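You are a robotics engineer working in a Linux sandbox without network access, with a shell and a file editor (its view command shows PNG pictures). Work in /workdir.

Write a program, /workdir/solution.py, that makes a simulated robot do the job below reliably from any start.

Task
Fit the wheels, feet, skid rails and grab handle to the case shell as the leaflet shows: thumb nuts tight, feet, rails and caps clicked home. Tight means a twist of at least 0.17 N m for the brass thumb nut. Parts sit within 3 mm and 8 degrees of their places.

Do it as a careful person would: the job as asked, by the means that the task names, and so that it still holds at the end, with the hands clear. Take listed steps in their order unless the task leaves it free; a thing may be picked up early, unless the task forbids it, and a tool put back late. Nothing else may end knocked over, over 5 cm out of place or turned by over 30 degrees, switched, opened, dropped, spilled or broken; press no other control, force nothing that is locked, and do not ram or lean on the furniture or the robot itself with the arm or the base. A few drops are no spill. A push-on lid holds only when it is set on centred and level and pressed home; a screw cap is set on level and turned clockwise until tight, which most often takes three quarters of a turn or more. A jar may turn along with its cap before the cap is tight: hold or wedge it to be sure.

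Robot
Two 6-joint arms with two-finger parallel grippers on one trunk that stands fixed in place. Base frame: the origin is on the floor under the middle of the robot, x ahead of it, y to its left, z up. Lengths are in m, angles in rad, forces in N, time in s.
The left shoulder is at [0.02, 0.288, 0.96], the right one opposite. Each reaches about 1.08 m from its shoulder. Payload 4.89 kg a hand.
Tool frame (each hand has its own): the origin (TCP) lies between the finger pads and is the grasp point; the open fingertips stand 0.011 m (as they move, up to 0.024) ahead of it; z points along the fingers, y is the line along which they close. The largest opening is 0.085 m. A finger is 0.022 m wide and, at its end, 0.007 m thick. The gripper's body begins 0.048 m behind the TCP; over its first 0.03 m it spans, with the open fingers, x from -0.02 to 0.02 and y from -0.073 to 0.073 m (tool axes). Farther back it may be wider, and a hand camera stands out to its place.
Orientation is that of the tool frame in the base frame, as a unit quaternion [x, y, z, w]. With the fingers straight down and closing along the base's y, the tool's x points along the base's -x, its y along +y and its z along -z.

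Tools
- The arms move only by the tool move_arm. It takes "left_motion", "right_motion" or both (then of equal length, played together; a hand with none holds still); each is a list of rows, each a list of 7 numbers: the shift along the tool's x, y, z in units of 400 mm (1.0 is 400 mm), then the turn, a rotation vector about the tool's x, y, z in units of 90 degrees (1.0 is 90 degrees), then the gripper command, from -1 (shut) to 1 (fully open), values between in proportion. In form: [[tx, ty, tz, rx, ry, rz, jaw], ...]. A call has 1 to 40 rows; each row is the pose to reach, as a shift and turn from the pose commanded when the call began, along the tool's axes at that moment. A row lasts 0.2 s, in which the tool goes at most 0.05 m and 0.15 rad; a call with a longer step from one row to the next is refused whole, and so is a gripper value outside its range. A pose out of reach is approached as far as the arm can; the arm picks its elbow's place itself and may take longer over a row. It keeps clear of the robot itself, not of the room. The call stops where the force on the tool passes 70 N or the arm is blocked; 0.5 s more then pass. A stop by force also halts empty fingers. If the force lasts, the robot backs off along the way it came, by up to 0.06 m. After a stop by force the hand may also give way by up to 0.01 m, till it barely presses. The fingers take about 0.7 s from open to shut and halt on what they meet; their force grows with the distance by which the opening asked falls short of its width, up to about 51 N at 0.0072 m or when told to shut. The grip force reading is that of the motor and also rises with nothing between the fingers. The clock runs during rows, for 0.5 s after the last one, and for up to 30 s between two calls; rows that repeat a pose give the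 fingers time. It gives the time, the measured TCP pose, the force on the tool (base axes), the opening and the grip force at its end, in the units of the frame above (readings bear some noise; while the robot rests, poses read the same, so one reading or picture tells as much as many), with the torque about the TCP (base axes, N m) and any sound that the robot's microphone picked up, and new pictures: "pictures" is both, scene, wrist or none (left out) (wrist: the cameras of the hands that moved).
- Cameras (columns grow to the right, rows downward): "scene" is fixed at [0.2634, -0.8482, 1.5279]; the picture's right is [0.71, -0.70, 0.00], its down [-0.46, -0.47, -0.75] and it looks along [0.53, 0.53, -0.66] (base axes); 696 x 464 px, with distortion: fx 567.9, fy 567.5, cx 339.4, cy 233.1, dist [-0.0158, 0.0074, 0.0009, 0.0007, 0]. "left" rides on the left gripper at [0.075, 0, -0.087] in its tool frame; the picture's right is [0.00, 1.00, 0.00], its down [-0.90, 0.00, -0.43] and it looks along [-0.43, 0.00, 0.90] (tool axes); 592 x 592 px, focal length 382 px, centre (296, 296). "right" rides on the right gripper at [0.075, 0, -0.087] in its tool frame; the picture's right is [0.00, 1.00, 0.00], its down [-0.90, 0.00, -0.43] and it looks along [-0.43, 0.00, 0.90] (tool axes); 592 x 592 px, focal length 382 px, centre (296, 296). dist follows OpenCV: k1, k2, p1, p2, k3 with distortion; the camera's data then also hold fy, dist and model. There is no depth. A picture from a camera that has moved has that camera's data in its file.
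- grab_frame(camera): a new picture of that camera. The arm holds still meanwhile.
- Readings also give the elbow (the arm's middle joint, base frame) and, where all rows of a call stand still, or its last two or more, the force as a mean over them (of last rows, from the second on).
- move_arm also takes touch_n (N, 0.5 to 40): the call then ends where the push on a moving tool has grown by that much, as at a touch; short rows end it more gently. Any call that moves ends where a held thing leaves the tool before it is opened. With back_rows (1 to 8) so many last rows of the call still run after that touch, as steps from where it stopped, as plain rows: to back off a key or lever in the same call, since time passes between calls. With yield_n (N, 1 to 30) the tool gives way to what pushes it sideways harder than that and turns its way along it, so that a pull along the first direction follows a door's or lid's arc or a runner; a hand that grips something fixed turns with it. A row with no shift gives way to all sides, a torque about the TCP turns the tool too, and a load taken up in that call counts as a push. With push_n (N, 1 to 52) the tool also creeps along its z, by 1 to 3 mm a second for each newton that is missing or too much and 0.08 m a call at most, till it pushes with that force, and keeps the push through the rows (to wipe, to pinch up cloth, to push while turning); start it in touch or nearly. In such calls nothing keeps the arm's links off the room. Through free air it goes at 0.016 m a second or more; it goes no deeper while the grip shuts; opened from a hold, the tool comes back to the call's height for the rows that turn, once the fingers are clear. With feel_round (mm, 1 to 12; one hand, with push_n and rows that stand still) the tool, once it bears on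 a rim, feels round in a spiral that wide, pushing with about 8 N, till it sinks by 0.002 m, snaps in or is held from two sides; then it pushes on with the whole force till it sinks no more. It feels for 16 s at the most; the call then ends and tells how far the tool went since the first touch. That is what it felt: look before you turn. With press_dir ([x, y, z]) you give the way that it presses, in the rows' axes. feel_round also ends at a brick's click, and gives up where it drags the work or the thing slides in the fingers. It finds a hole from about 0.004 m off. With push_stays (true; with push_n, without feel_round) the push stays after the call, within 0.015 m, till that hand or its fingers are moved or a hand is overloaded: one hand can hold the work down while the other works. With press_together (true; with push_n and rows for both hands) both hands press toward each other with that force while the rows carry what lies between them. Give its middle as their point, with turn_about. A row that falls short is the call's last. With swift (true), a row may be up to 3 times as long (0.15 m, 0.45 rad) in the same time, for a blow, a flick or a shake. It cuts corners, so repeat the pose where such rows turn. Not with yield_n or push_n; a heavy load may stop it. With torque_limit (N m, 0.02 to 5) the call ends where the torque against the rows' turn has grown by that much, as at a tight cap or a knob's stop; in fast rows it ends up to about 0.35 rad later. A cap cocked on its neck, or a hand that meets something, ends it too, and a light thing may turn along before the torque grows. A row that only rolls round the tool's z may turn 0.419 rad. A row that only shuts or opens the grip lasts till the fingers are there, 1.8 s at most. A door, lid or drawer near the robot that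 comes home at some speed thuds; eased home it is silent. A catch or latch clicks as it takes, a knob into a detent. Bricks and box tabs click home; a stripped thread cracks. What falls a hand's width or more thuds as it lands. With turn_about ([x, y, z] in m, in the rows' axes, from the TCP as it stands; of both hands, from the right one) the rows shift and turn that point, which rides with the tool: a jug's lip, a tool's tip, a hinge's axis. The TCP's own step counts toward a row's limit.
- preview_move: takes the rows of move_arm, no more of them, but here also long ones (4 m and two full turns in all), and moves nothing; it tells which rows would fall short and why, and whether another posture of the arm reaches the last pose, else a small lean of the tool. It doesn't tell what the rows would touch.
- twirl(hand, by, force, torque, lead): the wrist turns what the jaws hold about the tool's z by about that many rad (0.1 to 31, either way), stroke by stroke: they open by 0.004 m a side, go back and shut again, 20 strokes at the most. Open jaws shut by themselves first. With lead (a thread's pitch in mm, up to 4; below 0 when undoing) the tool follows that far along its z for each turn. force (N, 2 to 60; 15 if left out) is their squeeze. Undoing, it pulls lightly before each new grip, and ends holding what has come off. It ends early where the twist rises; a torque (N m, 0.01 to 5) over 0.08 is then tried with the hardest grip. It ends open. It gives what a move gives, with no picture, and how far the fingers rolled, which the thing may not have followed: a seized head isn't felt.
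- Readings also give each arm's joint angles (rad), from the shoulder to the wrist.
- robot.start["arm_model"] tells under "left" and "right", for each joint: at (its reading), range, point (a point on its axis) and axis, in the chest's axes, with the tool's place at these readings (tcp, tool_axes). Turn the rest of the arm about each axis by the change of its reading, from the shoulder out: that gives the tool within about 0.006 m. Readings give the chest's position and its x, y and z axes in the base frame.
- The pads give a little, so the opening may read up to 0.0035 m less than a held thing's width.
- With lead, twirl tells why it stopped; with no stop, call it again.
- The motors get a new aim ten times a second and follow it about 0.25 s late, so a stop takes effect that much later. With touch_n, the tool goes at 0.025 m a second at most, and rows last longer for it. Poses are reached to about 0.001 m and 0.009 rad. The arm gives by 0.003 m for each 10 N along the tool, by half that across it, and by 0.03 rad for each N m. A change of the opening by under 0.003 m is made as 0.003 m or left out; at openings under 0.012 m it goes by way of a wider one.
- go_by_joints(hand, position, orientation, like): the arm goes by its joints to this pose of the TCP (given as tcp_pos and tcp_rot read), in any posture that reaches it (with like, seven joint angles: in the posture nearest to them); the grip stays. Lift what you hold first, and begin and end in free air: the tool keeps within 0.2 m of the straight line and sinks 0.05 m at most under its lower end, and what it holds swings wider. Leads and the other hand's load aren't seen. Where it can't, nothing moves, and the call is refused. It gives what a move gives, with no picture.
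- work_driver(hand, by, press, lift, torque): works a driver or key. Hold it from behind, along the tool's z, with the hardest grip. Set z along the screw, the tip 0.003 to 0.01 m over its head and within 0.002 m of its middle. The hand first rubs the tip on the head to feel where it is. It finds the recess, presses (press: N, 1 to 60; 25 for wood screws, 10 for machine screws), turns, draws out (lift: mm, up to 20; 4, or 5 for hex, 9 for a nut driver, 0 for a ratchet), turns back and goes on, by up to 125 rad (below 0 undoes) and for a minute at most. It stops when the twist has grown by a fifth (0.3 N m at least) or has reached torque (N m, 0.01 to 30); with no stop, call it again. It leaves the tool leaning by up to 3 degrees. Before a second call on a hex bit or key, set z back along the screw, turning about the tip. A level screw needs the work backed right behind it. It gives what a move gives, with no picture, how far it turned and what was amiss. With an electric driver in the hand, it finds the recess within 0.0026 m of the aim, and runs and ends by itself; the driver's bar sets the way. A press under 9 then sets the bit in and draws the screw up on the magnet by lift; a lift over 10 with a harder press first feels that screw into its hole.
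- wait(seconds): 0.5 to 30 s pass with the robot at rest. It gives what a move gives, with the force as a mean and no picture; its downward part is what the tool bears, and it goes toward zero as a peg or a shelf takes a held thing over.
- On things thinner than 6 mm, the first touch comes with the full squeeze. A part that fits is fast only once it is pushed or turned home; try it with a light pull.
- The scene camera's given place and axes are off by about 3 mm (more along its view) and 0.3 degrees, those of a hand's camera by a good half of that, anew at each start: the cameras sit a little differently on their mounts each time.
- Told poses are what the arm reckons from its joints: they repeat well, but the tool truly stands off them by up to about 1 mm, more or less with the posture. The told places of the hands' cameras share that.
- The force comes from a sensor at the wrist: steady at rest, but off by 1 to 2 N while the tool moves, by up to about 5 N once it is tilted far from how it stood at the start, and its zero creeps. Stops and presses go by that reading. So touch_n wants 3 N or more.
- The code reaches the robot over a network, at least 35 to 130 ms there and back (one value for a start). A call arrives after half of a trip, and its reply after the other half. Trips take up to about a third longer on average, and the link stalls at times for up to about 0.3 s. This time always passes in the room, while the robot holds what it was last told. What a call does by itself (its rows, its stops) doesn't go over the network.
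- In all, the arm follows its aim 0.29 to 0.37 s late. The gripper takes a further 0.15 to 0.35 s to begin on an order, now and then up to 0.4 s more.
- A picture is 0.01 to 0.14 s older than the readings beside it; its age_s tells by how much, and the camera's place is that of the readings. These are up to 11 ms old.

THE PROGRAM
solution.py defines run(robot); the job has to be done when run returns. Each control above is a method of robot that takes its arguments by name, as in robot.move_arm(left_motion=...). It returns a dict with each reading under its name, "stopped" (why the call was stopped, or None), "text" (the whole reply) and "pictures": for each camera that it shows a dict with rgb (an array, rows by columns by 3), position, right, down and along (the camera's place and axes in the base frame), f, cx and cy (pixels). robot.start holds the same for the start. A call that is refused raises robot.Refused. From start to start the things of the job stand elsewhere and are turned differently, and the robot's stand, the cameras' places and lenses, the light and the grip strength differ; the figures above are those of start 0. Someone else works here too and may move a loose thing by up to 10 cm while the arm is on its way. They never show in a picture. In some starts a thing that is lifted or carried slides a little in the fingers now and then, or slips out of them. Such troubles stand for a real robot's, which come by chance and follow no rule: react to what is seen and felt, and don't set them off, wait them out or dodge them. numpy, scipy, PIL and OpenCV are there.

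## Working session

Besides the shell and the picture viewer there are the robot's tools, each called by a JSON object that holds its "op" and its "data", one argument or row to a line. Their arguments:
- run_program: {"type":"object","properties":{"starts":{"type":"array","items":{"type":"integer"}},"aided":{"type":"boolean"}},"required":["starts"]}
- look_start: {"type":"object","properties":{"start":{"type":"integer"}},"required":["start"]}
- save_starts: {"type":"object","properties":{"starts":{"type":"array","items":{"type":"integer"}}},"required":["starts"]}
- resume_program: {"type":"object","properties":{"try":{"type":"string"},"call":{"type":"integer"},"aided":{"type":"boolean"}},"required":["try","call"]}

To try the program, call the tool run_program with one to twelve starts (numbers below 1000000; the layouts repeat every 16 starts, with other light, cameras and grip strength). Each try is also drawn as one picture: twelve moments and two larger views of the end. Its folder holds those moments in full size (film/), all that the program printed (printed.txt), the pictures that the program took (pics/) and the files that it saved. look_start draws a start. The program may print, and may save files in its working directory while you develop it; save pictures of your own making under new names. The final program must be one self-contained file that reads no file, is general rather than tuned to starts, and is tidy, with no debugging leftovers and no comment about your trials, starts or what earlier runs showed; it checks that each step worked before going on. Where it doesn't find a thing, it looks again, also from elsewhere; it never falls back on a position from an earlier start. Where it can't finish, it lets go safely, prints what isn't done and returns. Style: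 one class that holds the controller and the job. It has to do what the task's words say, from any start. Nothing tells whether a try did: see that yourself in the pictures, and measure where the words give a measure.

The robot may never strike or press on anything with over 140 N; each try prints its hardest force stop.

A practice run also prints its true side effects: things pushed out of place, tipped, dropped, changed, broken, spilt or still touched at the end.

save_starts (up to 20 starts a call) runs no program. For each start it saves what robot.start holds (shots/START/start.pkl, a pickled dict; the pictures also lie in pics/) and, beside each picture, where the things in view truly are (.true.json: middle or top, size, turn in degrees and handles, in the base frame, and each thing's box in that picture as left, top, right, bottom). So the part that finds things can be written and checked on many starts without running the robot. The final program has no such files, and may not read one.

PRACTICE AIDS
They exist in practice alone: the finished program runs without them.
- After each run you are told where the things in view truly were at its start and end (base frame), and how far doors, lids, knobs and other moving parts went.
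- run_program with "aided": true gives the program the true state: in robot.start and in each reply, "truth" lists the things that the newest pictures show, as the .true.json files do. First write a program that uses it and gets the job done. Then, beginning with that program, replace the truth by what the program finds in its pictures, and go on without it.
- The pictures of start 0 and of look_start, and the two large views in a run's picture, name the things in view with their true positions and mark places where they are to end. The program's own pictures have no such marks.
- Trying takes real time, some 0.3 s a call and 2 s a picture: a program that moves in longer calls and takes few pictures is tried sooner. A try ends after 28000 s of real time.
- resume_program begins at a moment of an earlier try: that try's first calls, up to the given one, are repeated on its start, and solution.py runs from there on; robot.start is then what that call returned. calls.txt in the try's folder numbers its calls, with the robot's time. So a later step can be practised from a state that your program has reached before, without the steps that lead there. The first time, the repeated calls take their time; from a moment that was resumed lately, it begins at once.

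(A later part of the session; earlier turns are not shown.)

```bash
cd /workdir && cat src/d_see.py
```

```text
# ---------------------------------------------------------------- pictures

TABLE_COLOUR = np.array([158, 176, 190])
GAMMA = (255 * np.linspace(0, 1, 256) ** 1.5).astype(np.float32)


def camera_pose(picture):
    axes = np.array([picture['right'], picture['down'], picture['along']]).T
    return frame(picture['position'], Rotation.from_matrix(axes).as_matrix())


def project(view, points):
    local = apply(inverse(view.pose), points)
    return view.centre + view.f * local[..., :2] / np.maximum(local[..., 2:], 0.01)


def pixels_at(image, where, blend=cv2.INTER_LINEAR):
    where = np.asarray(where, np.float32)
    return cv2.remap(image, where[..., 0], where[..., 1], blend, borderMode=cv2.BORDER_CONSTANT)


def colour_labels(rgb, gain):
    """The name of each pixel's colour, once the gain has taken out the camera's cast."""
    red, green, blue = np.log(cv2.GaussianBlur(rgb.astype(np.float32), (0, 0), 0.9) * gain + 10).transpose(2, 0, 1)
    red, blue = red - green, blue - green
    rules = [(DARK, (green < 3.6) & (red < 0.5)), (TEAL, red < np.where(green > 4.6, -0.26, -0.45)),
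             (RED, (red > 0.4) & (blue > -0.5 * red)),
             (ORANGE, red > 0.42), (BRASS, (blue < -0.85) | (blue < -0.4) & (green > 5.3 + 0.8 * (blue + 0.4))),
             (WOOD, (blue < -0.2) & (red > 0.04) & (green > 3.9)), (BLUE, (blue - red > 0.115) & (green > 4.25)),
             (DARK, green < 4.5), (GREY, green < 5.25)]
    return np.select([rule for _, rule in rules], [name for name, _ in rules], WHITE).astype(np.uint8)


def silhouette(view, body, pose):
    mask = np.zeros(view.rgb.shape[:2], np.uint8)
    for corners in body.corners:
        hull = cv2.convexHull(np.round(16 * project(view, apply(pose, corners))).astype(np.int32))
        cv2.fillConvexPoly(mask, hull, 1, shift=4)
    return mask


def grown(mask, reach):
    """The mask, or the heights, widened by so many cells; narrowed below zero."""
    disc = cv2.getStructuringElement(cv2.MORPH_ELLIPSE, (2 * abs(reach) + 1,) * 2)
    return (cv2.dilate if reach > 0 else cv2.erode)(mask, disc)


def visible_edges(view, body, pose, others):
    """The indices of the body's edge samples that the view shows."""
    eye = view.pose[:3, 3]
    sight = unit(apply(inverse(pose), eye) - body.points)
    a, b = (sight * body.face_a).sum(1), (sight * body.face_b).sum(1)
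    index = np.flatnonzero((a * b < 0) | body.sharp & (np.minimum(a, b) > 0.12))
    points = apply(pose, body.points[index])
    where = project(view, points)
    keep = ((points - eye) @ view.pose[:3, 2] > 0.03) & (where > 8).all(1) & (where < len(view.rgb) - 9).all(1)
    for other, other_pose, margin in [(view.gripper, view.tool, MM), (body, pose, -0.15 * MM), *others]:
        keep[keep] = ~hidden(points[keep], eye, other, other_pose, margin)
    return index[keep]


def edge_offsets(view, body, pose, index, spread):
    """For edge samples: their places, how they move across their edge in the picture for a shift in space, and the
    offset and strength of the best edge that the picture shows near them."""
    points = apply(pose, body.points[index])
    where = project(view, points)
    slopes = np.stack([project(view, points + axis * 0.01 * MM) - where for axis in np.eye(3)], -1) / (0.01 * MM)
    along = unit(np.einsum('nij,nj->ni', slopes, body.tangents[index] @ pose[:3, :3].T) + 1e-9)
    normals = along[:, ::-1] * (-1, 1)
    reach = math.ceil(1.5 * spread) + 2
    offsets = np.arange(-reach, reach + 0.1, 0.5)
    across = where[:, None] + normals[:, None] * offsets[:, None]
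    colour = sum(pixels_at(view.image, across + k * along[:, None]) for k in (-1, 0, 1)) / 3
    strength = np.linalg.norm(colour[:, 4:] - colour[:, :-4], axis=2)
    low, peak, high, offsets = strength[:, :-2], strength[:, 1:-1], strength[:, 2:], offsets[3:-3]
    merit = np.where((peak >= low) & (peak > high), np.sqrt(peak), 0) * np.exp(-0.5 * (offsets / spread) ** 2)
    best = np.arange(len(index)), merit.argmax(1)
    fine = 0.25 * (low[best] - high[best]) / np.minimum(low[best] - 2 * peak[best] + high[best], -1e-6)
    return (points, np.einsum('nij,ni->nj', slopes, normals), offsets[best[1]] + np.clip(fine, -0.25, 0.25),
            np.where(merit[best] > 0, peak[best], 0))


def edge_equations(view, body, pose, index, spread):
    """Weighted equations for the shift and the turn about the base's origin that bring some edge samples onto the
    edges in the picture, and how many of them lie on an edge out of how many."""
    if len(index) < 4:
        return np.zeros((0, 6)), np.zeros(0), np.zeros(2)
    points, slopes, offsets, strength = edge_offsets(view, body, pose, index, spread)
    sight = unit(body.points[index] - apply(inverse(pose), view.pose[:3, 3]))
    lengths = body.weights[index] * np.linalg.norm(np.cross(body.tangents[index], sight), axis=1)
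    clear = np.minimum(strength / 18, 1) * lengths
    weight = clear * np.minimum(strength / 18, 1) / (1 + (offsets / (0.4 * spread)) ** 2) ** 2
    scale = np.sqrt(weight * min(1, 40 / max(weight.sum(), 1))) / (0.25 * spread)
    tally = np.array([(clear * np.exp(-0.5 * (offsets / 0.8) ** 2)).sum(), lengths.sum()])
    return np.c_[slopes, np.cross(points, slopes)] * scale[:, None], offsets * scale, tally


def twist_map(axes, centre):
    """Turns a shift along some axes and a turn about a point into the same motion about the base's origin."""
    return np.block([[axes, np.cross(centre, axes.T).T], [np.zeros((3, 3)), axes]])


def twisted(pose, twist, axes, centre):
    return shifted(turned(pose, axes @ twist[3:], centre), axes @ twist[:3])


def fit_pose(views, body, start, doubt, others=(), axes=np.eye(3), centre=None, spread=6):
    """Fits a body's edges to the views, from a pose whose doubt is given in mm and degrees along and about the axes.
    Gives the pose and the share of its edges that the pictures show."""
    centre = apply(start, body.middle) if centre is None else centre
    stiffness = np.diag(1 / (np.array(doubt) * np.repeat([MM, DEGREE], 3) + 1e-7) ** 2)
    twist, pose, tally = np.zeros(6), start, np.zeros(2)
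    for reach in np.maximum(spread * 0.68 ** np.arange(math.ceil(2.6 * math.log(spread)) + 1), 1.5):
        rows, offsets, tallies = zip(*(edge_equations(view, body, pose, visible_edges(view, body, pose, others), reach)
                                       for view in views))
        rows, tally = np.vstack(rows) @ twist_map(axes, centre + axes @ twist[:3]), sum(tallies)
        twist += np.linalg.solve(rows.T @ rows + stiffness, rows.T @ np.concatenate(offsets) - stiffness @ twist)
        pose = twisted(start, twist, axes, centre)
    return pose, tally[0] / max(tally[1], 15)


def telling_edges(views, body, pose, rival, others):
    """Of the edges that a body has in this pose but not in a rival one, the share that the pictures show."""
    tally = np.array([1.5, 5])
    for view in views:
        index = visible_edges(view, body, pose, others)
        theirs = project(view, apply(rival, body.points[visible_edges(view, body, rival, others)]))
        gaps = KDTree(theirs).query(project(view, apply(pose, body.points[index])))[0]
        tally += edge_equations(view, body, pose, index[gaps > 2.5], 1.5)[2]
    return tally[0] / tally[1]


def stray_edges(views, body, pose):
    """How much edge the pictures show where the body has plain faces in this pose, by the length of its outline."""
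    stray, length = 0, 1
    for view in views:
        shape, eye = silhouette(view, body, pose), view.pose[:3, 3]
        edges = cv2.Canny(cv2.GaussianBlur(view.rgb, (0, 0), 0.8), 25, 45)
        pixels = np.argwhere(grown(shape, -2) & (edges > 0) & (view.labels != UNSEEN))[:, ::-1]
        sight = apply(inverse(pose), eye) - body.points
        own = apply(pose, body.points[np.maximum((sight * body.face_a).sum(1), (sight * body.face_b).sum(1)) > 0])
        own = own[~hidden(own, eye, body, pose)]
        stray += (KDTree(project(view, own)).query(pixels.reshape(-1, 2))[0] > 2.5).sum()
        length += (shape - grown(shape, -1)).sum()
    return min(stray / length, 1)


def shows_bare_table(view, body, pose):
    """Whether the view shows the table where a body should be."""
    if apply(inverse(view.pose) @ pose, body.vertices)[:, 2].min() < 0.1:
        return False
    labels = view.labels[grown(silhouette(view, body, pose), -2) > 0]
    return len(labels) > 60 and np.mean(labels == BLUE) > 0.6


def colour_match(views, sort, pose, others=()):
    """How much more the thing's colours fill its outline than they show just outside it."""
    counts, level = np.zeros((2, 2)), apply(pose, sort.body.middle)[2]
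    for view in views:
        shape, eye = silhouette(view, sort.body, pose), view.pose[:3, 3]
        for row, zone in zip(counts, (grown(shape, -1), grown(shape, 7) - grown(shape, 3))):
            pixels = np.argwhere(zone)
            stride = 1 + len(pixels) // 500
            pixels = pixels[::stride]
            labels = view.labels[tuple(pixels.T)]
            rays = np.c_[(pixels[:, ::-1] - view.centre) / view.f, np.ones(len(pixels))] @ view.pose[:3, :3].T
            points = eye + rays * (level - eye[2]) / np.minimum(rays[:, 2:], -0.05)
            keep = ~np.isin(labels, (UNSEEN, *sort.trim))
            for other in others:
                keep[keep] = ~hidden(points[keep], eye, *other)
            row += stride * np.isin(labels[keep], sort.colours).sum(), stride * keep.sum()
    inside, around = counts[:, 0] / np.maximum(counts[:, 1], 60)
    return inside - 0.7 * around


# ---------------------------------------------------------------- maps of the table

CELL = 2 * MM
MAP_CORNER = np.array([0.36, -0.96])
MAP_SHAPE = (490, 900)


def cells(points):
    index = np.rint((points[..., :2] - MAP_CORNER) / CELL).astype(np.int32)
    return np.clip(index[..., 0], 0, MAP_SHAPE[0] - 1), np.clip(index[..., 1], 0, MAP_SHAPE[1] - 1)


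def map_lens(view, height):
    """The projection from the map's cells at one height to the picture."""
    ground = np.array([[0, CELL, MAP_CORNER[0]], [CELL, 0, MAP_CORNER[1]], [0, 0, height], [0, 0, 1]])
    lens = np.array([[view.f, 0, view.centre[0]], [0, view.f, view.centre[1]], [0, 0, 1]])
    return lens @ inverse(view.pose)[:3] @ ground


def from_above(view, image, height):
    """The image laid out on the map, as if all that it shows lay at one height."""
    return cv2.warpPerspective(image, map_lens(view, height), MAP_SHAPE[::-1],
                               flags=cv2.INTER_NEAREST | cv2.WARP_INVERSE_MAP)


def in_picture(view, mask):
    """A mask on the table as the view shows it."""
    return cv2.warpPerspective(mask, map_lens(view, TABLE), view.labels.shape[::-1], flags=cv2.INTER_NEAREST)


def colour_share(views, colours, against, height):
    """For each cell at a height, the share of the views that see these colours there rather than the others."""
    votes = np.zeros(256, np.uint8)
    votes[list(against)] = 1
    votes[list(colours)] = 17
    seen = sum(cv2.LUT(from_above(view, view.labels, height), votes) for view in views[-15:])
    return (seen >> 4) / ((seen & 15) + np.float32(0.2))


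def largest_patch(mask):
    """The convex hull of the mask's largest patch."""
    outlines = cv2.findContours(mask.astype(np.uint8), cv2.RETR_EXTERNAL, cv2.CHAIN_APPROX_SIMPLE)[0]
    hull = np.zeros(MAP_SHAPE, np.uint8)
    if outlines:
        cv2.fillConvexPoly(hull, cv2.convexHull(max(outlines, key=cv2.contourArea)), 1)
    return hull


def likely_poses(views, sort, resting, area):
    """Where the colours on the map look like a thing that rests in this way, best first."""
    vertices = apply(resting, sort.body.vertices)
    low, high = vertices.min(0), vertices.max(0)
    step = max(CELL, math.sqrt(np.prod((high - low)[:2])) / 30)
    plane = lattice(low[:2] - 3 * step, high[:2] + 3 * step, step)
    heights = low[2] + (SHELL_TOP * MM if sort is SHELL else high[2] - low[2]) * np.array([0.1, 0.5, 0.9])
    gaps = [outside(sort.body, apply(inverse(resting), np.c_[plane, np.full(len(plane), z)])) for z in heights]
    sides = ConvexHull(vertices[:, :2]).equations
    nearest = (plane @ sides[:, :2].T + sides[:, 2]).max(1)
    shares = [colour_share(views, sort.colours, (BLUE, WOOD, TEAL), z) for z in heights]
    inside = [thinned(plane[gap < -0.5 * MM], 60) for gap in gaps]
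    border = thinned(plane[(nearest > 2 * MM) & (nearest < 3 * step)], 80)
    stride = round(step / CELL)
    near = grown((np.min(shares, axis=0) > 0.4).astype(np.uint8), 6) & area
    spots = np.argwhere(near[::stride, ::stride]) * stride
    places, starts = spots * CELL + MAP_CORNER, spots @ (MAP_SHAPE[1], 1)
    yaws = np.arange(0, 180 if turns_matter(sort, resting) else 1, 6) * DEGREE
    scores = np.zeros((len(yaws), len(places)))
    for score, yaw in zip(scores, yaws):
        for share, points in zip(shares, inside):
            for pattern, weight in ((points, 1 / sum(map(len, inside))), (border, -1 / (len(shares) * len(border)))):
                offsets = np.rint(pattern @ turn(-EZ * yaw)[:2, :2] / CELL).astype(int) @ (MAP_SHAPE[1], 1)
                score += weight * share.take(offsets[:, None] + starts, mode='clip').sum(0)
    best, found = scores.max(0, initial=0), []
    while len(found) < sort.count + 3 and best.max(initial=0) > 0.3:
        k = best.argmax()
        found.append(shifted(spin(yaws[scores[:, k].argmax()]) @ resting, np.r_[places[k], 0]))
        best[np.linalg.norm(places - places[k], axis=1) < max(0.7 * sort.body.radius, 15 * MM)] = 0
    return found


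def tumbled_poses(views, sort, point):
    """Poses near a point, in any attitude, at which a thing lies within its colours in all the views, best first. A
    swarm of poses climbs by ever smaller random steps."""
    chance, body = np.random.default_rng(0), sort.body
    points = 0.97 * (thinned(np.vstack([body.points, body.vertices]), 90) - body.middle)
    masks = [np.select([np.isin(view.labels, labels) for labels in (sort.colours, sort.trim, UNSEEN)],
                       np.float32([1, 0.85, 0.6])) for view in views]
    agility = 0.35 * body.radius / np.sqrt((points ** 2).sum(1)[:, None] - points ** 2).max(0)
    axes = Rotation.from_quat(chance.normal(size=(1500, 4))).as_matrix()
    places = point + chance.normal(size=(1500, 3)) * (5 * MM + 0.25 * body.radius)

    def fill(images, axes, places):
        spots = points @ axes.transpose(0, 2, 1) + places[:, None]
        return (np.prod([pixels_at(image, project(view, spots)).mean(1) for view, image in zip(views, images)], axis=0)
                - 30 * np.maximum(TABLE - spots[..., 2].min(1), 0))

    for size, count in (1, 400), (0.5, 200), (0.25, 100), (0.12, 60), (0.06, 60):
        images = [cv2.GaussianBlur(mask, (0, 0), 1 + 200 * size * body.radius) for mask in masks]
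        scores = fill(images, axes, places)
        best = np.argsort(-scores)[:count]
        axes, places, scores = axes[best], places[best], scores[best]
        for _ in range(6000 // count):
            steps = chance.normal(size=(2, count, 3)) * size * chance.random((2, count, 1))
            tried = axes @ Rotation.from_rotvec(steps[0] * agility).as_matrix(), places + 0.25 * body.radius * steps[1]
            new = fill(images, *tried)
            better = new > scores
            axes[better], places[better], scores[better] = tried[0][better], tried[1][better], new[better]
    found = []
    for k in np.argsort(-scores):
        pose = frame(places[k] - axes[k] @ body.middle, axes[k])
        if not any(same_way_up(sort, pose, other) for other in found):
            found.append(pose)
    return found[:8]


def thinned(points, count):
    return points[np.random.default_rng(0).permutation(len(points))[:count]]


def stamp(heights, body, pose):
    """Raises the map of heights to the body's top."""
    back = inverse(pose)
    for planes, corners in zip(body.planes, body.corners):
        rows, columns = cells(apply(pose, corners))
        window = np.s_[rows.min():rows.max() + 1, columns.min():columns.max() + 1]
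        faces = planes @ back
        level = np.moveaxis(np.mgrid[window], 0, -1) * CELL + MAP_CORNER
        rising = np.where(np.abs(faces[:, 2]) < 1e-6, 1e-6, faces[:, 2])
        limits = (0.4 * MM - level @ faces[:, :2].T - faces[:, 3]) / rising
        top, bottom = limits[..., rising > 0].min(-1), limits[..., rising < 0].max(-1)
        heights[window] = np.maximum(heights[window], np.where(top > bottom, top - 0.4 * MM, 0))


def outline(body, pose):
    """Points round a body, seen from above."""
    points = apply(pose, body.vertices)[:, :2]
    corners = points[ConvexHull(points).vertices]
    points = np.vstack([np.linspace(a, b, math.ceil(np.linalg.norm(b - a) / (10 * MM)), endpoint=False)
                        for a, b in zip(corners, np.roll(corners, 1, 0))])
    return points[np.unique(np.round(points / (6 * MM)), axis=0, return_index=True)[1]]


def footprint(body, pose):
    mask = np.zeros(MAP_SHAPE, np.uint8)
    cv2.fillConvexPoly(mask, cv2.convexHull(np.stack(cells(apply(pose, body.vertices))[::-1], -1)), 1)
    return mask


def find_racks(views, area):
    """The wooden racks on which the keepers and the wheels come."""
    wood = (colour_share(views, (WOOD,), (BLUE, TEAL), TABLE + 5 * MM) > 0.6).astype(np.uint8) & area
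    wood = grown(grown(grown(grown(wood, -1), 1), 14), -14)
    racks = []
    for patch in cv2.findContours(wood, cv2.RETR_EXTERNAL, cv2.CHAIN_APPROX_SIMPLE)[0]:
        corners = cv2.boxPoints(cv2.minAreaRect(patch))[:, ::-1] * CELL + MAP_CORNER
        short, long = sorted(np.diff(corners[:3], axis=0), key=np.linalg.norm)
        if np.linalg.norm(short) > 50 * MM and np.linalg.norm(long) > 120 * MM:
            racks.append(Record(sort=KEEPER_RACK if np.linalg.norm(short) > 110 * MM else WHEEL_RACK,
                                pose=shifted(spin(math.atan2(long[1], long[0])), (*corners.mean(0), TABLE))))
    return racks
```

```bash
cd /workdir && cat src/e_plan.py
```

```text
# ---------------------------------------------------------------- planning grasps

TAKE_GAP, RELEASE_GAP, LEAST_DROP = 6 * MM, 3 * MM, 6 * MM
THREAD_PITCH, TIGHT, FIRM_PUSH = 1 * MM, 0.26, 56
SEARCH = [(0, 0), *ring(0.9, 0, sides=6)[[0, 3, 1, 4, 2, 5], :2], *ring(1.7, 0, sides=8)[:, :2]]
MARGINS = ((1, np.inf), (2, 0.3), (4, 0.1))
WRIST_BALL = np.vstack([ring(60 * math.cos(a), -60 * math.sin(a), sides=8) for a in (0, 0.6, 1.2)]) * MM
SIGHTS = unit(np.array([(0.7, 0, -1), (0, 0.6, -1), (0, -0.6, -1)]))
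CLEAR_SIGHT = unit(np.array([-0.17, 0, 1]))


def upright_tool(position, yaw=0.0, lean=0.0):
    """Fingers down; a lean swings them away from the camera."""
    return frame(position, turn(EZ * yaw) @ DOWN @ turn(-EY * lean))


def hand_points(opening, shut_to=None):
    """Points of the fingers and of the rest of the hand; the fingertips as far ahead as at the narrower opening."""
    fingers, others = gripper_points(round(min(opening, FULL_OPENING) / MM))
    return fingers + EZ * (fingertip(shut_to or opening) - fingertip(opening)), others


def releasing_points(width):
    fingers, others = hand_points(width + 2 * RELEASE_GAP)
    return np.vstack([fingers, hand_points(width)[0]]), others


def effort(hand, poses, headroom=40 * MM, dip=1, skew=0.07):
    """How awkward each tool pose is for the arm: infinite where it is out of reach, its fingers close too far off
    the level or its camera's side dips too far."""
    cost = np.full(poses.shape[:-2], np.inf)
    level = (np.abs(poses[..., 2, 1]) < skew) & (poses[..., 2, 2] < -0.45) & (poses[..., 2, 0] > -dip)
    poses = poses[level]
    joints = arm_posture(hand, poses)[0]
    strain = (2 * np.arccos(np.minimum(-poses[:, 2, 2], 1)) ** 2 + 0.5 * np.maximum(-poses[:, 2, 0], 0)
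              + 3 * np.abs(poses[:, 2, 1]) + np.maximum(0.6 - joints[:, 2], 0) + 0.01 * joints[:, 5] ** 2)
    cost[level] = np.where(reachable(hand, poses) & reachable(hand, shifted(poses, EZ * headroom)), strain, np.inf)
    return cost


def placed_points(hand, poses, points):
    """Points that ride with the tool, and points on the wrist, for each tool pose."""
    wrist = arm_posture(hand, poses)[1][:, :, None] + WRIST_BALL
    return np.concatenate([points @ poses[:, :3, :3].transpose(0, 2, 1) + poses[:, None, :3, 3],
                           np.nan_to_num(wrist.reshape(len(poses), -1, 3))], axis=1)


def crowding(hand, poses, points, maps):
    """How near the hand comes to things at each tool pose: infinite where it would touch them."""
    fingers, others = points
    where = placed_points(hand, poses, np.vstack([fingers, others]))
    where[:, :len(fingers), 2] -= 1 * MM
    where[:, len(fingers):, 2] -= 4 * MM
    index, cost = cells(where), np.zeros(len(poses))
    for heights, (_, price) in zip(maps, MARGINS):
        cost += np.where((heights[index] > where[..., 2]).any(1), price, 0)
    return cost


def best_hold(hand, pinch, ends, bound=np.inf):
    """The cheapest way to hold a thing that suits every end of a move. An end gives the poses that the thing may have
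    there, the hand's points, the maps and the limits. Gives the cost and each end's pose of thing and tool."""
    tools = [end.poses[None] @ pinch.holds[:, None] for end in ends]
    efforts = [effort(hand, poses, **end.limits) for end, poses in zip(ends, tools)]
    least = pinch.costs + sum(costs.min(1) for costs in efforts)
    best = None
    for hold in np.argsort(least):
        if least[hold] >= bound:
            break
        total, picks = pinch.costs[hold], []
        for end, options, costs in zip(ends, tools, efforts):
            usable = np.flatnonzero(total + costs[hold] < bound)
            if not len(usable):
                total = np.inf
                break
            costs = costs[hold, usable] + crowding(hand, options[hold, usable], end.points, end.maps)
            total += costs.min()
            picks.append((end.poses[usable[costs.argmin()]], options[hold, usable[costs.argmin()]]))
        if total < bound:
            bound, best = total, picks
    return (bound, best) if best else (np.inf, None)


def level_axes(tool):
    """Level axes with y along the line on which the fingers close."""
    across = unit(tool[:3, 1] * (1, 1, 0))
    return np.c_[np.cross(across, EZ), across, EZ]


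def stretch(hand, points):
    """How far points lie from an arm's base, seen from above."""
    return np.linalg.norm(points[..., :2] - (ARM_BASE * MIRROR[hand])[:2], axis=-1)


def nearest_hand(point):
    return min(HANDS, key=lambda hand: stretch(hand, point))


def level_poses(places, yaws):
    poses = np.tile(np.eye(4), (*np.shape(yaws), 1, 1))
    poses[..., 0, 0] = poses[..., 1, 1] = np.cos(yaws)
    poses[..., 1, 0], poses[..., 0, 1] = np.sin(yaws), -np.sin(yaws)
    poses[..., :2, 3], poses[..., 2, 3] = places, TABLE
    return poses


def heading(pose):
    return math.atan2(pose[1, 0], pose[0, 0])


def shell_gaps(poses, points):
    """For each pose of the shell, how far the nearest of some points lies outside its outline."""
    local = np.abs((points[:, :2] - poses[..., None, :2, 3]) @ poses[..., :2, :2])
    return np.linalg.norm(np.maximum(local - np.array([150, 82]) * MM, 0), axis=-1).min(-1) - 20 * MM


def seat_effort(hand, shells, sort, seat):
    """For each pose of the shell, how awkward it is for a hand to seat a part."""
    across = math.pi / 2 * (sort is not HANDLE)
    leans = [0] if sort in (NUT, CAP) else [-30, -15, 0, 15, 30]
    tools = np.array([upright_tool(seat[:3, 3] + EZ * 40 * MM, across + yaw, lean * DEGREE)
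                      for yaw in (0, math.pi) for lean in leans])
    return effort(hand, shells[:, None] @ tools, 60 * MM).min(1)


def wrist_turn(hand, start, end):
    """How far the wrist rolls about the tool's z between two poses."""
    first, last = arm_posture(hand, np.array([start, end]))[0][:, 5]
    return (last - first) * MIRROR[hand][1]


def nut_stroke(hand, stud, shell_heading):
    """The longest clockwise stroke on a stud that begins and ends with the fingers aside from the wheel: the tool's
    first pose and the angle."""
    aside = upright_tool((*stud, TABLE + 90.5 * MM + fingertip(NUT.grips[0].width)), shell_heading + math.pi / 2)
    roll = arm_posture(hand, aside)[0][5] * MIRROR[hand][1]
    first = roll % math.pi - math.pi
    begin, end = max(first - 0.55, JOINT_LOW[5] + 0.02), min(first + math.pi + 0.55, JOINT_HIGH[5] - 0.02)
    return aside @ spin(begin - roll), end - begin
```

```bash
cd /workdir && cat src/f_job.py
```

```text
# ---------------------------------------------------------------- the controller and the job

PATIENCE = 20
ON_TABLE = np.array([1, 1, 0, 0, 0, 0.5])
PARKED = {'left': upright_tool((0.45, 0.55, 1.05)), 'right': upright_tool((0.45, -0.55, 1.05))}
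LOOKOUTS = {'right': [(0.69, -0.08, -45, 0), (0.76, -0.08, 40, 10), (0.69, -0.33, 45, 0), (0.8, -0.33, -35, 12),
                      (0.69, -0.6, -45, 0), (0.78, -0.6, 35, 10)],
            'left': [(0.69, 0.16, -45, 0), (0.78, 0.1, 40, 12), (0.69, 0.42, 45, 0), (0.79, 0.38, -35, 12)]}


class CaseFitter:
    class Setback(Exception):
        """A step didn't go as planned."""

    def __init__(self, robot):
        self.robot = robot
        self.tool, self.opening, self.jaw = {}, {}, dict.fromkeys(HANDS, 1.0)
        self.mount_error = dict.fromkeys(HANDS, np.eye(4))
        self.gain, self.calibrated, self.in_doubt = {}, False, True
        self.surveys = self.clicks = self.wall = 0
        self.shell = self.held = self.table = self.leaflet = self.berth = None
        self.loose, self.racks, self.fitted, self.used_spots = [], [], [], []
        self.note(robot.start)

    # ------------------------------------------------------------ moving

    def note(self, reply):
        self.reply = reply
        self.clicks += any(text.startswith('heard') and ('snap' in text or 'click' in text)
                           for text in reply['text'].splitlines())
        for hand in HANDS:
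            self.tool[hand] = frame(reply[hand + '_tcp_pos'], Rotation.from_quat(reply[hand + '_tcp_rot']).as_matrix())
            self.opening[hand] = reply[hand + '_opening']
        return reply

    def play(self, hand, rows, **options):
        """Plays rows of one hand's motion. Gives the reason if it is stopped on the way."""
        reason = self.note(self.robot.move_arm(**{hand + '_motion': np.array(rows).tolist()}, **options))['stopped']
        if reason and 'left the tool' in reason:
            raise self.Setback(f'a part slipped from the {hand} hand')
        return reason

    def follow(self, hand, poses, pictures='none', **options):
        """Moves the tool through poses. Gives the reason if it is stopped on the way."""
        poses = list(poses)
        while poses:
            back, previous, rows = inverse(self.tool[hand]), self.tool[hand], []
            while poses and len(rows) < 40 and np.linalg.norm(turn_vector((back @ previous)[:3, :3])) < 1.5:
                previous, *further = line(previous, poses[0])
                if not further:
                    poses.pop(0)
                step = back @ previous
                rows.append([*step[:3, 3] / 0.4, *turn_vector(step[:3, :3]) / (math.pi / 2), self.jaw[hand]])
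            reason = self.play(hand, rows, pictures='none' if poses else pictures, **options)
            if reason:
                return reason
        return None

    def move(self, hand, poses, **options):
        """Moves through free air."""
        reason = self.follow(hand, poses, **options)
        if reason:
            raise self.Setback(f'the {hand} hand was stopped: {reason}')

    def set_opening(self, hand, opening):
        """Sets the opening that the next rows ask for."""
        self.jaw[hand] = min(2 * opening / FULL_OPENING - 1, 1.0)

    def open_to(self, hand, opening):
        self.set_opening(hand, opening)
        self.follow(hand, [self.tool[hand]])

    def rise(self, hand, height):
        self.move(hand, [within_reach(hand, pose)
                         for pose in line(self.tool[hand], shifted(self.tool[hand], EZ * height), 12 * MM)])

    def route(self, hand, goal):
        """A way up, across and down to a tool pose, as low as the things on the table allow."""
        heights = np.maximum(grown(self.heights(), 8), TABLE + 60 * MM) + 14 * MM
        heights[:, :self.wall] = 2
        points = np.vstack([*hand_points(self.opening[hand]), *hand_points((self.jaw[hand] + 1) / 2 * FULL_OPENING)])[::3]
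        if self.held:
            points = np.vstack([points, apply(self.held.hold, self.held.sort.body.points[::5])])
        for height in max(self.tool[hand][2, 3], goal[2, 3]) + np.arange(15) * 0.02:
            up, down = ([within_reach(hand, pose) for pose in line(end, shifted(end, EZ * (height - end[2, 3])), 0.03)]
                        for end in (self.tool[hand], goal))
            first, last = arm_posture(hand, np.array([up[-1], down[-1]]))[0]
            count = 3 * math.ceil(max(np.linalg.norm(up[-1][:3, 3] - down[-1][:3, 3]) / 0.04,
                                      np.abs(last - first).max() / 0.11, 0.5))
            across = [tool_pose(hand, joints) for joints in np.linspace(first, last, count + 1)]
            where = placed_points(hand, np.array(across), points)
            if (where[..., 2] > heights[cells(where)]).all():
                return up + [up[-1]] + across[3::3] + down[::-1] + [goal]
        raise self.Setback(f'no free way for the {hand} hand')

    def way_to(self, hand, goal):
        """Sends the other hand aside and gives this hand's route."""
        other = HANDS[hand == 'left']
        if np.linalg.norm(self.tool[other][:3, 3] - PARKED[other][:3, 3]) > 0.02:
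            self.move(other, self.route(other, PARKED[other]))
        return self.route(hand, goal)

    def look(self, hand, poses=()):
        """Moves through the poses, comes to rest and gives the hand camera's view."""
        poses = list(poses) or [self.tool[hand]]
        self.move(hand, poses + poses[-1:] * 2, pictures='wrist')
        picture = self.reply['pictures'][hand]
        view = Record(hand=hand, pose=camera_pose(picture) @ self.mount_error[hand], f=picture['f'],
                      centre=np.array([picture['cx'], picture['cy']]) - 0.5, rgb=picture['rgb'],
                      image=GAMMA[picture['rgb']], tool=self.tool[hand],
                      gripper=gripper_body(max(round(self.opening[hand] / MM), 0)))
        if self.gain:
            self.label(view)
        return view

    def look_at(self, hand, point, near, distance, sight=-EZ):
        """Looks at a point as nearly along a line of sight as the arm can, in a posture like that of a tool pose, and
        from farther off only if it has to."""
        attitudes = np.array([upright_tool((0, 0, 0), *angles) for angles in lattice((-180, -45), (165, 45), 15) * DEGREE])
        slants = np.arccos(np.minimum(sight @ attitudes[:, :3, :3] @ CLEAR_SIGHT, 1))
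        maps = self.room(self.heights() + 10 * MM)
        for further in np.arange(5) * 0.07:
            options = shifted(attitudes, point - attitudes[:, :3, :3] @ ((distance + further) * CLEAR_SIGHT + CAMERA))
            change = np.abs(arm_posture(hand, options)[0] - arm_posture(hand, near)[0]).sum(1)
            costs = np.where(reachable(hand, options), 2 * slants + 0.3 * change, np.inf)
            costs += crowding(hand, options, hand_points(FULL_OPENING), maps)
            if np.isfinite(costs.min()):
                return self.look(hand, self.way_to(hand, options[costs.argmin()]))
        raise self.Setback('no place to look from')

    # ------------------------------------------------------------ what is where

    def things(self):
        """Every known thing that isn't held, the fitted ones at their seats."""
        assembly = [self.shell, *self.fitted] if self.shell else []
        for part in assembly[1:]:
            part.pose = self.shell.pose @ part.seat
        return [thing for thing in [*assembly, *self.racks, *self.loose] if thing is not self.held]

    def heights(self, without=()):
        """The map of how high things stand."""
        if self.shell is None:
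            return np.full(MAP_SHAPE, TABLE + 0.15, np.float32)
        heights = TABLE + self.leaflet
        for thing in self.things():
            if not any(thing is other for other in without):
                stamp(heights, thing.sort.body, thing.pose)
        return heights

    def room(self, heights):
        """The map of heights with the wall beside the table, widened by each margin."""
        heights = np.where(np.arange(MAP_SHAPE[1]) < self.wall + 10, np.float32(2), heights)
        return [grown(heights, reach) for reach, _ in MARGINS]

    def screens(self, thing):
        """The bodies that may hide a thing."""
        screens = [(other.sort.body, other.pose, 0.4 * MM) for other in self.things() if other is not thing]
        if self.held and self.held is not thing:
            screens.append((self.held.sort.body, self.tool[self.held.hand] @ self.held.hold, MM))
        return screens

    def label(self, view):
        view.labels = colour_labels(view.rgb, self.gain[view.hand])
        view.labels[grown(silhouette(view, view.gripper, view.tool), 4) > 0] = UNSEEN

    def balance(self, views):
        """Takes each camera's colour cast from the table."""
        for hand in HANDS:
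            colours = np.vstack([from_above(view, view.rgb[:340], TABLE)[150:330:3, 150:720:3].reshape(-1, 3)
                                 for view in views if view.hand == hand]).astype(float)
            plain = colours[(colours.min(1) > 60) & (colours.min(1) > 0.6 * colours.max(1))]
            self.gain[hand] = (TABLE_COLOUR / np.median(plain, axis=0)).astype(np.float32)
        for view in views:
            self.label(view)

    def map_room(self, views):
        """Finds the table's top, the heights of the leaflet on it, and how far the arm may swing past its right end."""
        every = range(BLUE, WOOD + 1)
        self.table = largest_patch(grown((colour_share(views, (BLUE, TEAL), every, TABLE) > 0.6).astype(np.uint8), -2))
        paper = largest_patch((colour_share(views, (WHITE, GREY), every, TABLE) > 0.6) & (grown(self.table, -6) > 0))
        self.wall = max(int(self.table.any(0).argmax() - 0.12 / CELL), 1)
        behind = np.maximum.accumulate(paper, axis=0)
        self.leaflet = grown(np.minimum(np.cumsum(behind, axis=0) * 2.5 * CELL, 0.3).astype(np.float32), 2)

    def measure(self, views, thing, *searches, enough=1, **options):
        """Fits a thing in the views that show most of it, with one search after the other, each a doubt and a spread
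        in pixels. Gives its pose and how well it matches."""
        body, screens = thing.sort.body, self.screens(thing)
        shown = [len(visible_edges(view, body, thing.pose, screens)) for view in views]
        views = [views[k] for k in np.argsort(shown)[::-1][:3] if shown[k] >= max(8, 0.3 * max(shown))]
        best, best_match = thing.pose, 0
        for doubt, spread in searches if views else ():
            pose, edges = fit_pose(views, body, thing.pose, doubt, screens, spread=spread, **options)
            match = (edges + colour_match(views, thing.sort, pose, screens)) / 2
            if match > best_match + 0.025:
                best, best_match = pose, match
                self.last_fit = (views, body, pose, screens, edges, 2 * match - edges)  # DEV
            if match > enough:
                break
        return best, best_match

    def guesses(self, views, sort, resting, area, rise=0):
        """Things of one sort that the views may show resting in one way, each fitted and rated."""
        for guess in likely_poses(views, sort, resting, area):
            middle = apply(guess, sort.body.middle)
            same_both_ways = sort is not SHELL and abs(resting[2, 2]) > 0.999
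            for angle in range(0, 180, 45) if sort is WHEEL else (0,) if same_both_ways else (0, 180):
                thing = Record(sort=sort, pose=turned(guess, EZ * angle * DEGREE, middle))
                spread = 3 + (70 + 30 * rise) * sort.body.radius
                thing.pose, thing.match = self.measure(views, thing, ((10, 10, rise, 0, 0, 5), spread),
                                                       ((10, 10, rise, 0, 0, 10), spread + 10), enough=0.75)
                yield thing

    def find(self, views, sorts, area):
        """The missing things of some sorts that the views show within an area, resting as they came."""
        candidates = []
        for sort in sorted(sorts, key=lambda sort: -sort.body.radius):
            for thing in list(self.guesses(self.unexplained(views, sort) if self.shell else views, sort, sort.comes, area)):
                candidates.append(thing)
                if thing.match > 0.7:
                    area = area & ~grown(footprint(sort.body, thing.pose), 2)
        found, taken = [], np.zeros(MAP_SHAPE, np.uint8)
        for thing in sorted(candidates, key=lambda candidate: -candidate.match):
            own = footprint(thing.sort.body, thing.pose)
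            wanted = self.missing(thing.sort) > sum(other.sort is thing.sort for other in found)
            if thing.match > 0.55 and wanted and taken[own > 0].mean() < 0.25:
                found.append(thing)
                taken |= own
        self.candidates = candidates  # DEV
        return found

    def missing(self, sort):
        return sort.count - sum(part.sort is sort for part in self.loose + self.fitted)

    def still_there(self, views, thing):
        pose, thing.match = self.measure(views, thing, (3 * ON_TABLE, 6))
        if thing.match > 0.58:
            thing.pose = pose
        return thing.match > 0.58

    def find_shell(self, views):
        """Finds the shell; later on, wherever it may have been moved to with what is fitted to it."""
        if self.shell is None:
            shells = self.find(views, [SHELL], self.table)
            if not shells:
                raise self.Setback('the shell is not to be seen')
            self.shell, = shells
            return
        shell, last, fits = self.shell, self.shell.pose, []
        for start in [last, *likely_poses(views, SHELL, SHELL.comes, self.table)]:
            shell.pose = start @ HALF_TURN[int(start[:3, 0] @ last[:3, 0] < 0)]
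            for search in (10 * ON_TABLE, 16), (2 * ON_TABLE, 5):
                shell.pose, match = self.measure(views, shell, search)
            fits.append((shell.pose, match))
        self.dev('shell fits', [(round(m, 2), ((p - last)[:2, 3] * 1000).round(1)) for p, m in fits])  # DEV
        shell.pose, shell.match = max(fits, key=lambda fit: fit[1])
        if shell.match < 0.6:
            shell.pose = last
            raise self.Setback('the shell is not to be seen')

    def unexplained(self, views, sort, margin=25):
        """The views without the known things that share a part's colours, and without the room beyond a margin of so
        many cells round the table."""
        area, rest_of_views = grown(self.table & (self.leaflet == 0), margin), []
        for view in views:
            shown = in_picture(view, area) | silhouette(view, SHELL.body, self.shell.pose)
            labels = np.where(shown | (view.labels == BLUE), view.labels, UNSEEN).astype(np.uint8)
            for thing in self.things():
                if {*sort.colours} & {*thing.sort.colours}:
                    explained = np.isin(labels, thing.sort.colours)
                    labels[(grown(silhouette(view, thing.sort.body, thing.pose), 2) > 0) & explained] = UNSEEN
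            rest_of_views.append(Record(**{**vars(view), 'labels': labels}))
        return rest_of_views

    def strays(self, views, sort):
        """The middles of patches in a part's colour that no known thing explains, the largest first."""
        views = self.unexplained(views, sort, -2)
        ground = np.minimum(self.heights([*self.loose, *self.fitted]), TABLE + SHELL_TOP * MM)
        patches = []
        for height in TABLE + np.array([8, 22, 48, 66, 88]) * MM:
            share = colour_share(views, sort.colours, (BLUE, WOOD, TEAL), height)
            zone = self.table & (self.leaflet == 0) & (height > ground) & (height < ground + 55 * MM)
            _, _, sizes, middles = cv2.connectedComponentsWithStats(grown((share > 0.55) & zone, -1))
            patches += [(size[-1], np.r_[middle[::-1] * CELL + MAP_CORNER, height])
                        for size, middle in zip(sizes[1:], middles[1:])]
        points = []
        self.patches = []  # DEV
        for _, point in sorted(patches, key=lambda patch: -patch[0]):
            if all(np.linalg.norm((point - other)[:2]) > max(sort.body.radius, 25 * MM) for other in points):
                points.append(point)
                self.patches.append((_, point))  # DEV
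        return points

    def identify(self, sort, point):
        """Looks at a place from several sides. Gives the part of this sort that lies there in any way, or None."""
        hand = nearest_hand(point)
        self.set_opening(hand, FULL_OPENING)
        views = [self.look_at(hand, point, self.tool[hand], 0.17 + 1.3 * sort.body.radius, sight) for sight in SIGHTS]
        return self.recognise(self.unexplained(views, sort), sort, point)

    def refined(self, views, sort, pose):
        """Things fitted from a rough pose: in any attitude and, if that is nearly a way of resting, in that way."""
        free = Record(sort=sort, pose=pose, bonus=-0.05)
        free.pose, free.match = self.measure(views, free, ((2, 2, 2, 3, 3, 3), 5), ((5, 5, 5, 10, 10, 10), 12),
                                             ((8, 8, 10, 20, 20, 20), 25))
        ups = [symmetry[:3, :3] @ resting[2, :3] for resting in sort.rests for symmetry in sort.spins]
        up = free.pose[:3, :3] @ max(ups, key=lambda way: way @ free.pose[2, :3])
        if up[2] < math.cos(10 * DEGREE):
            return [free]
        level = Record(sort=sort, pose=turned(free.pose, swing(up, EZ), apply(free.pose, sort.body.middle)), bonus=0)
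        above = apply(level.pose, sort.body.vertices)[:, 2].min() - TABLE
        on_table = -6 * MM < above < 2.5 * MM
        level.pose[2, 3] -= above * on_table
        level.pose, level.match = self.measure(views, level, ((2, 2, 0 if on_table else 2, 0, 0, 1), 4))
        return [free, level]

    @staticmethod
    def rated(views, thing, bounds):
        """Rates a guess by its match, less for edges that it leaves unexplained and for lying above or within the
        ground, which is given by its upper and lower bounds."""
        sort = thing.sort
        points = apply(thing.pose, np.vstack([sort.body.points, sort.body.vertices]))
        afloat, sunk = ((points[:, 2] - heights[cells(points)]).min() / MM for heights in bounds)
        thing.rating = (thing.match + thing.bonus - 0.03 * np.clip(max(afloat, -sunk) - 1.2, 0, 4)
                        + 0.02 * same_way_up(sort, sort.comes, thing.pose)
                        - 0.2 * (stray_edges(views, sort.body, thing.pose) if thing.match > 0.4 else 1))
        return thing

    def recognise(self, views, sort, point):
        """The part of a sort that the views show near a point, at rest or leaning on something, or None."""
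        area = np.zeros(MAP_SHAPE, np.uint8)
        area[cells(point)] = 1
        area = grown(area, round((25 * MM + sort.body.radius / 2) / CELL))
        ground = self.heights()
        levels = np.unique(np.round(np.percentile(ground[area > 0] - TABLE, (15, 50, 85), method='lower'), 2))
        at_rest = [thing for resting in sort.rests for level in levels
                   for thing in self.guesses(views, sort, shifted(resting, EZ * level), area, 4)]
        poses = [thing.pose for thing in sorted(at_rest, key=lambda thing: -thing.match)[:6]]
        poses += tumbled_poses(views, sort, point)
        bounds, guesses = (grown(ground, 1), grown(ground, -2)), []
        for angle in (90, 45, 0):
            guesses += [self.rated(views, thing, bounds) for pose in poses for thing in self.refined(views, sort, pose)]
            first = max(guesses, key=lambda thing: thing.rating).pose
            poses = [turned(first, axis * degrees * DEGREE, apply(first, sort.body.middle))
                     for axis in first[:3, :2].T for degrees in range(0, 360, angle or 360)]
        self.last_guesses = guesses  # DEV
        best, *rivals = sorted(guesses, key=lambda thing: -thing.rating)
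        for rival in rivals:
            if rival.rating > best.rating - 0.1 and not same_way_up(sort, rival.pose, best.pose):
                screens = self.screens(rival)
                holds, gains = (thing.rating + 0.25 * telling_edges(views, sort.body, thing.pose, other.pose, screens)
                                for thing, other in ((best, rival), (rival, best)))
                self.dev('  duel', best.pose[2, :3].round(1), (holds - best.rating) * 4, rival.pose[2, :3].round(1), (gains - rival.rating) * 4)  # DEV
                best = rival if gains > holds else best
        self.dev('identify', sort.name, point, f'=> {best.match:.2f}/{best.rating:.2f}', best.pose[2, :3].round(2), '|', *[f'{t.match:.2f}/{t.rating:.2f}{t.pose[2, :3].round(1)}' for t in sorted(guesses, key=lambda t: -t.rating) if not same_way_up(sort, t.pose, best.pose)][:2])  # DEV
        self.last_fit = (views, sort.body, best.pose, self.screens(best), best.match, best.rating); self.dev_fit('identified', best, best.pose, 0)  # DEV
        return best if best.match > 0.6 else None

    def search(self, views):
        """Finds missing parts wherever and however they lie."""
        for sort in sorted(STEPS, key=lambda sort: -sort.body.radius):
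            points = self.strays(views, sort) if self.missing(sort) else []
            points = [point for point in points if stretch(nearest_hand(point), point) < 1.15][:self.missing(sort) + 2]
            for point in points:
                part = self.identify(sort, point) if self.missing(sort) else None
                if part and all(np.linalg.norm(apply(part.pose, sort.body.middle) - apply(other.pose, sort.body.middle))
                                > 12 * MM for other in self.things() if other.sort is sort):
                    self.loose.append(part)

    def calibrate(self, views):
        """Finds how each camera sits on its mount, so that all views agree on where the things are."""
        things = [self.shell, *self.loose]
        told = [view.pose for view in views]
        doubt = np.r_[np.tile(np.repeat([2 * MM, 0.2 * DEGREE], 3), 2),
                      np.tile(np.repeat([0.25 * MM, 0.04 * DEGREE], 3), len(views)), np.ones(3 * len(things))]
        errors, first_thing = np.zeros(len(doubt)), 12 + 6 * len(views)
        for spread in (5, 4, 3, 2, 1.5, 1.5):
            normal, pull = np.diag(doubt ** -2.0), -errors / doubt ** 2
            for v, view in enumerate(views):
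                camera = twist_map(view.pose[:3, :3], view.pose[:3, 3])
                for t, thing in enumerate(things):
                    index = visible_edges(view, thing.sort.body, thing.pose, self.screens(thing))
                    rows, offsets, _ = edge_equations(view, thing.sort.body, thing.pose, index, spread)
                    own = twist_map(np.eye(3), thing.pose[:3, 3])[:, [0, 1, 5]]
                    rows = rows @ np.c_[-camera, -camera, own] * (1 if thing is self.shell else 0.5)
                    where = np.r_[6 * HANDS.index(view.hand) + np.arange(6), 12 + 6 * v + np.arange(6),
                                  first_thing + 3 * t + np.arange(3)]
                    normal[np.ix_(where, where)] += rows.T @ rows
                    pull[where] += rows.T @ offsets * (1 if thing is self.shell else 0.5)
            normal[first_thing + 2::3, first_thing + 2::3] += np.eye(len(things)) * 400
            step = np.linalg.solve(normal, pull)
            errors[:first_thing] += step[:first_thing]
            for thing, (x, y, yaw) in zip(things, step[first_thing:].reshape(-1, 3)):
                thing.pose = shifted(turned(thing.pose, EZ * yaw, thing.pose[:3, 3]), (x, y, 0))
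            mounts = [frame(error[:3], turn(error[3:])) for error in errors[:first_thing].reshape(-1, 6)]
            self.mount_error = dict(zip(HANDS, mounts))
            for view, pose, own_error in zip(views, told, mounts[2:]):
                view.pose = pose @ self.mount_error[view.hand] @ own_error
        self.calibrated = True
        self.dev('mount', errors[:12] * 1000, 'per view', errors[12:first_thing].reshape(-1, 6).std(0) * 1000)  # DEV

    def survey(self):
        """Looks over the whole table, from slightly other places each time, and takes stock."""
        views, aside = [], 30 * MM * math.sin(2.4 * self.surveys)
        for hand, lookouts in LOOKOUTS.items():
            self.set_opening(hand, FULL_OPENING)
            for x, y, yaw, lean in lookouts:
                tool = upright_tool((x, y + aside, 1.05), yaw * DEGREE + 10 * aside, lean * DEGREE)
                views.append(self.look(hand, self.way_to(hand, tool)))
        self.surveys += 1
        if not self.gain:
            self.balance(views)
        self.map_room(views)
        self.racks = find_racks(views, self.table & (self.leaflet == 0))
        self.find_shell(views)
        if not self.calibrated:
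            self.loose = self.find(views, STEPS, self.table & (self.leaflet == 0))
            self.calibrate(views)
        self.loose = [part for part in self.loose if self.still_there(views, part)]
        self.dev('missing', [(sort.name, self.missing(sort)) for sort in STEPS if self.missing(sort)])  # DEV
        self.search(views)
        self.dev_things()  # DEV
```

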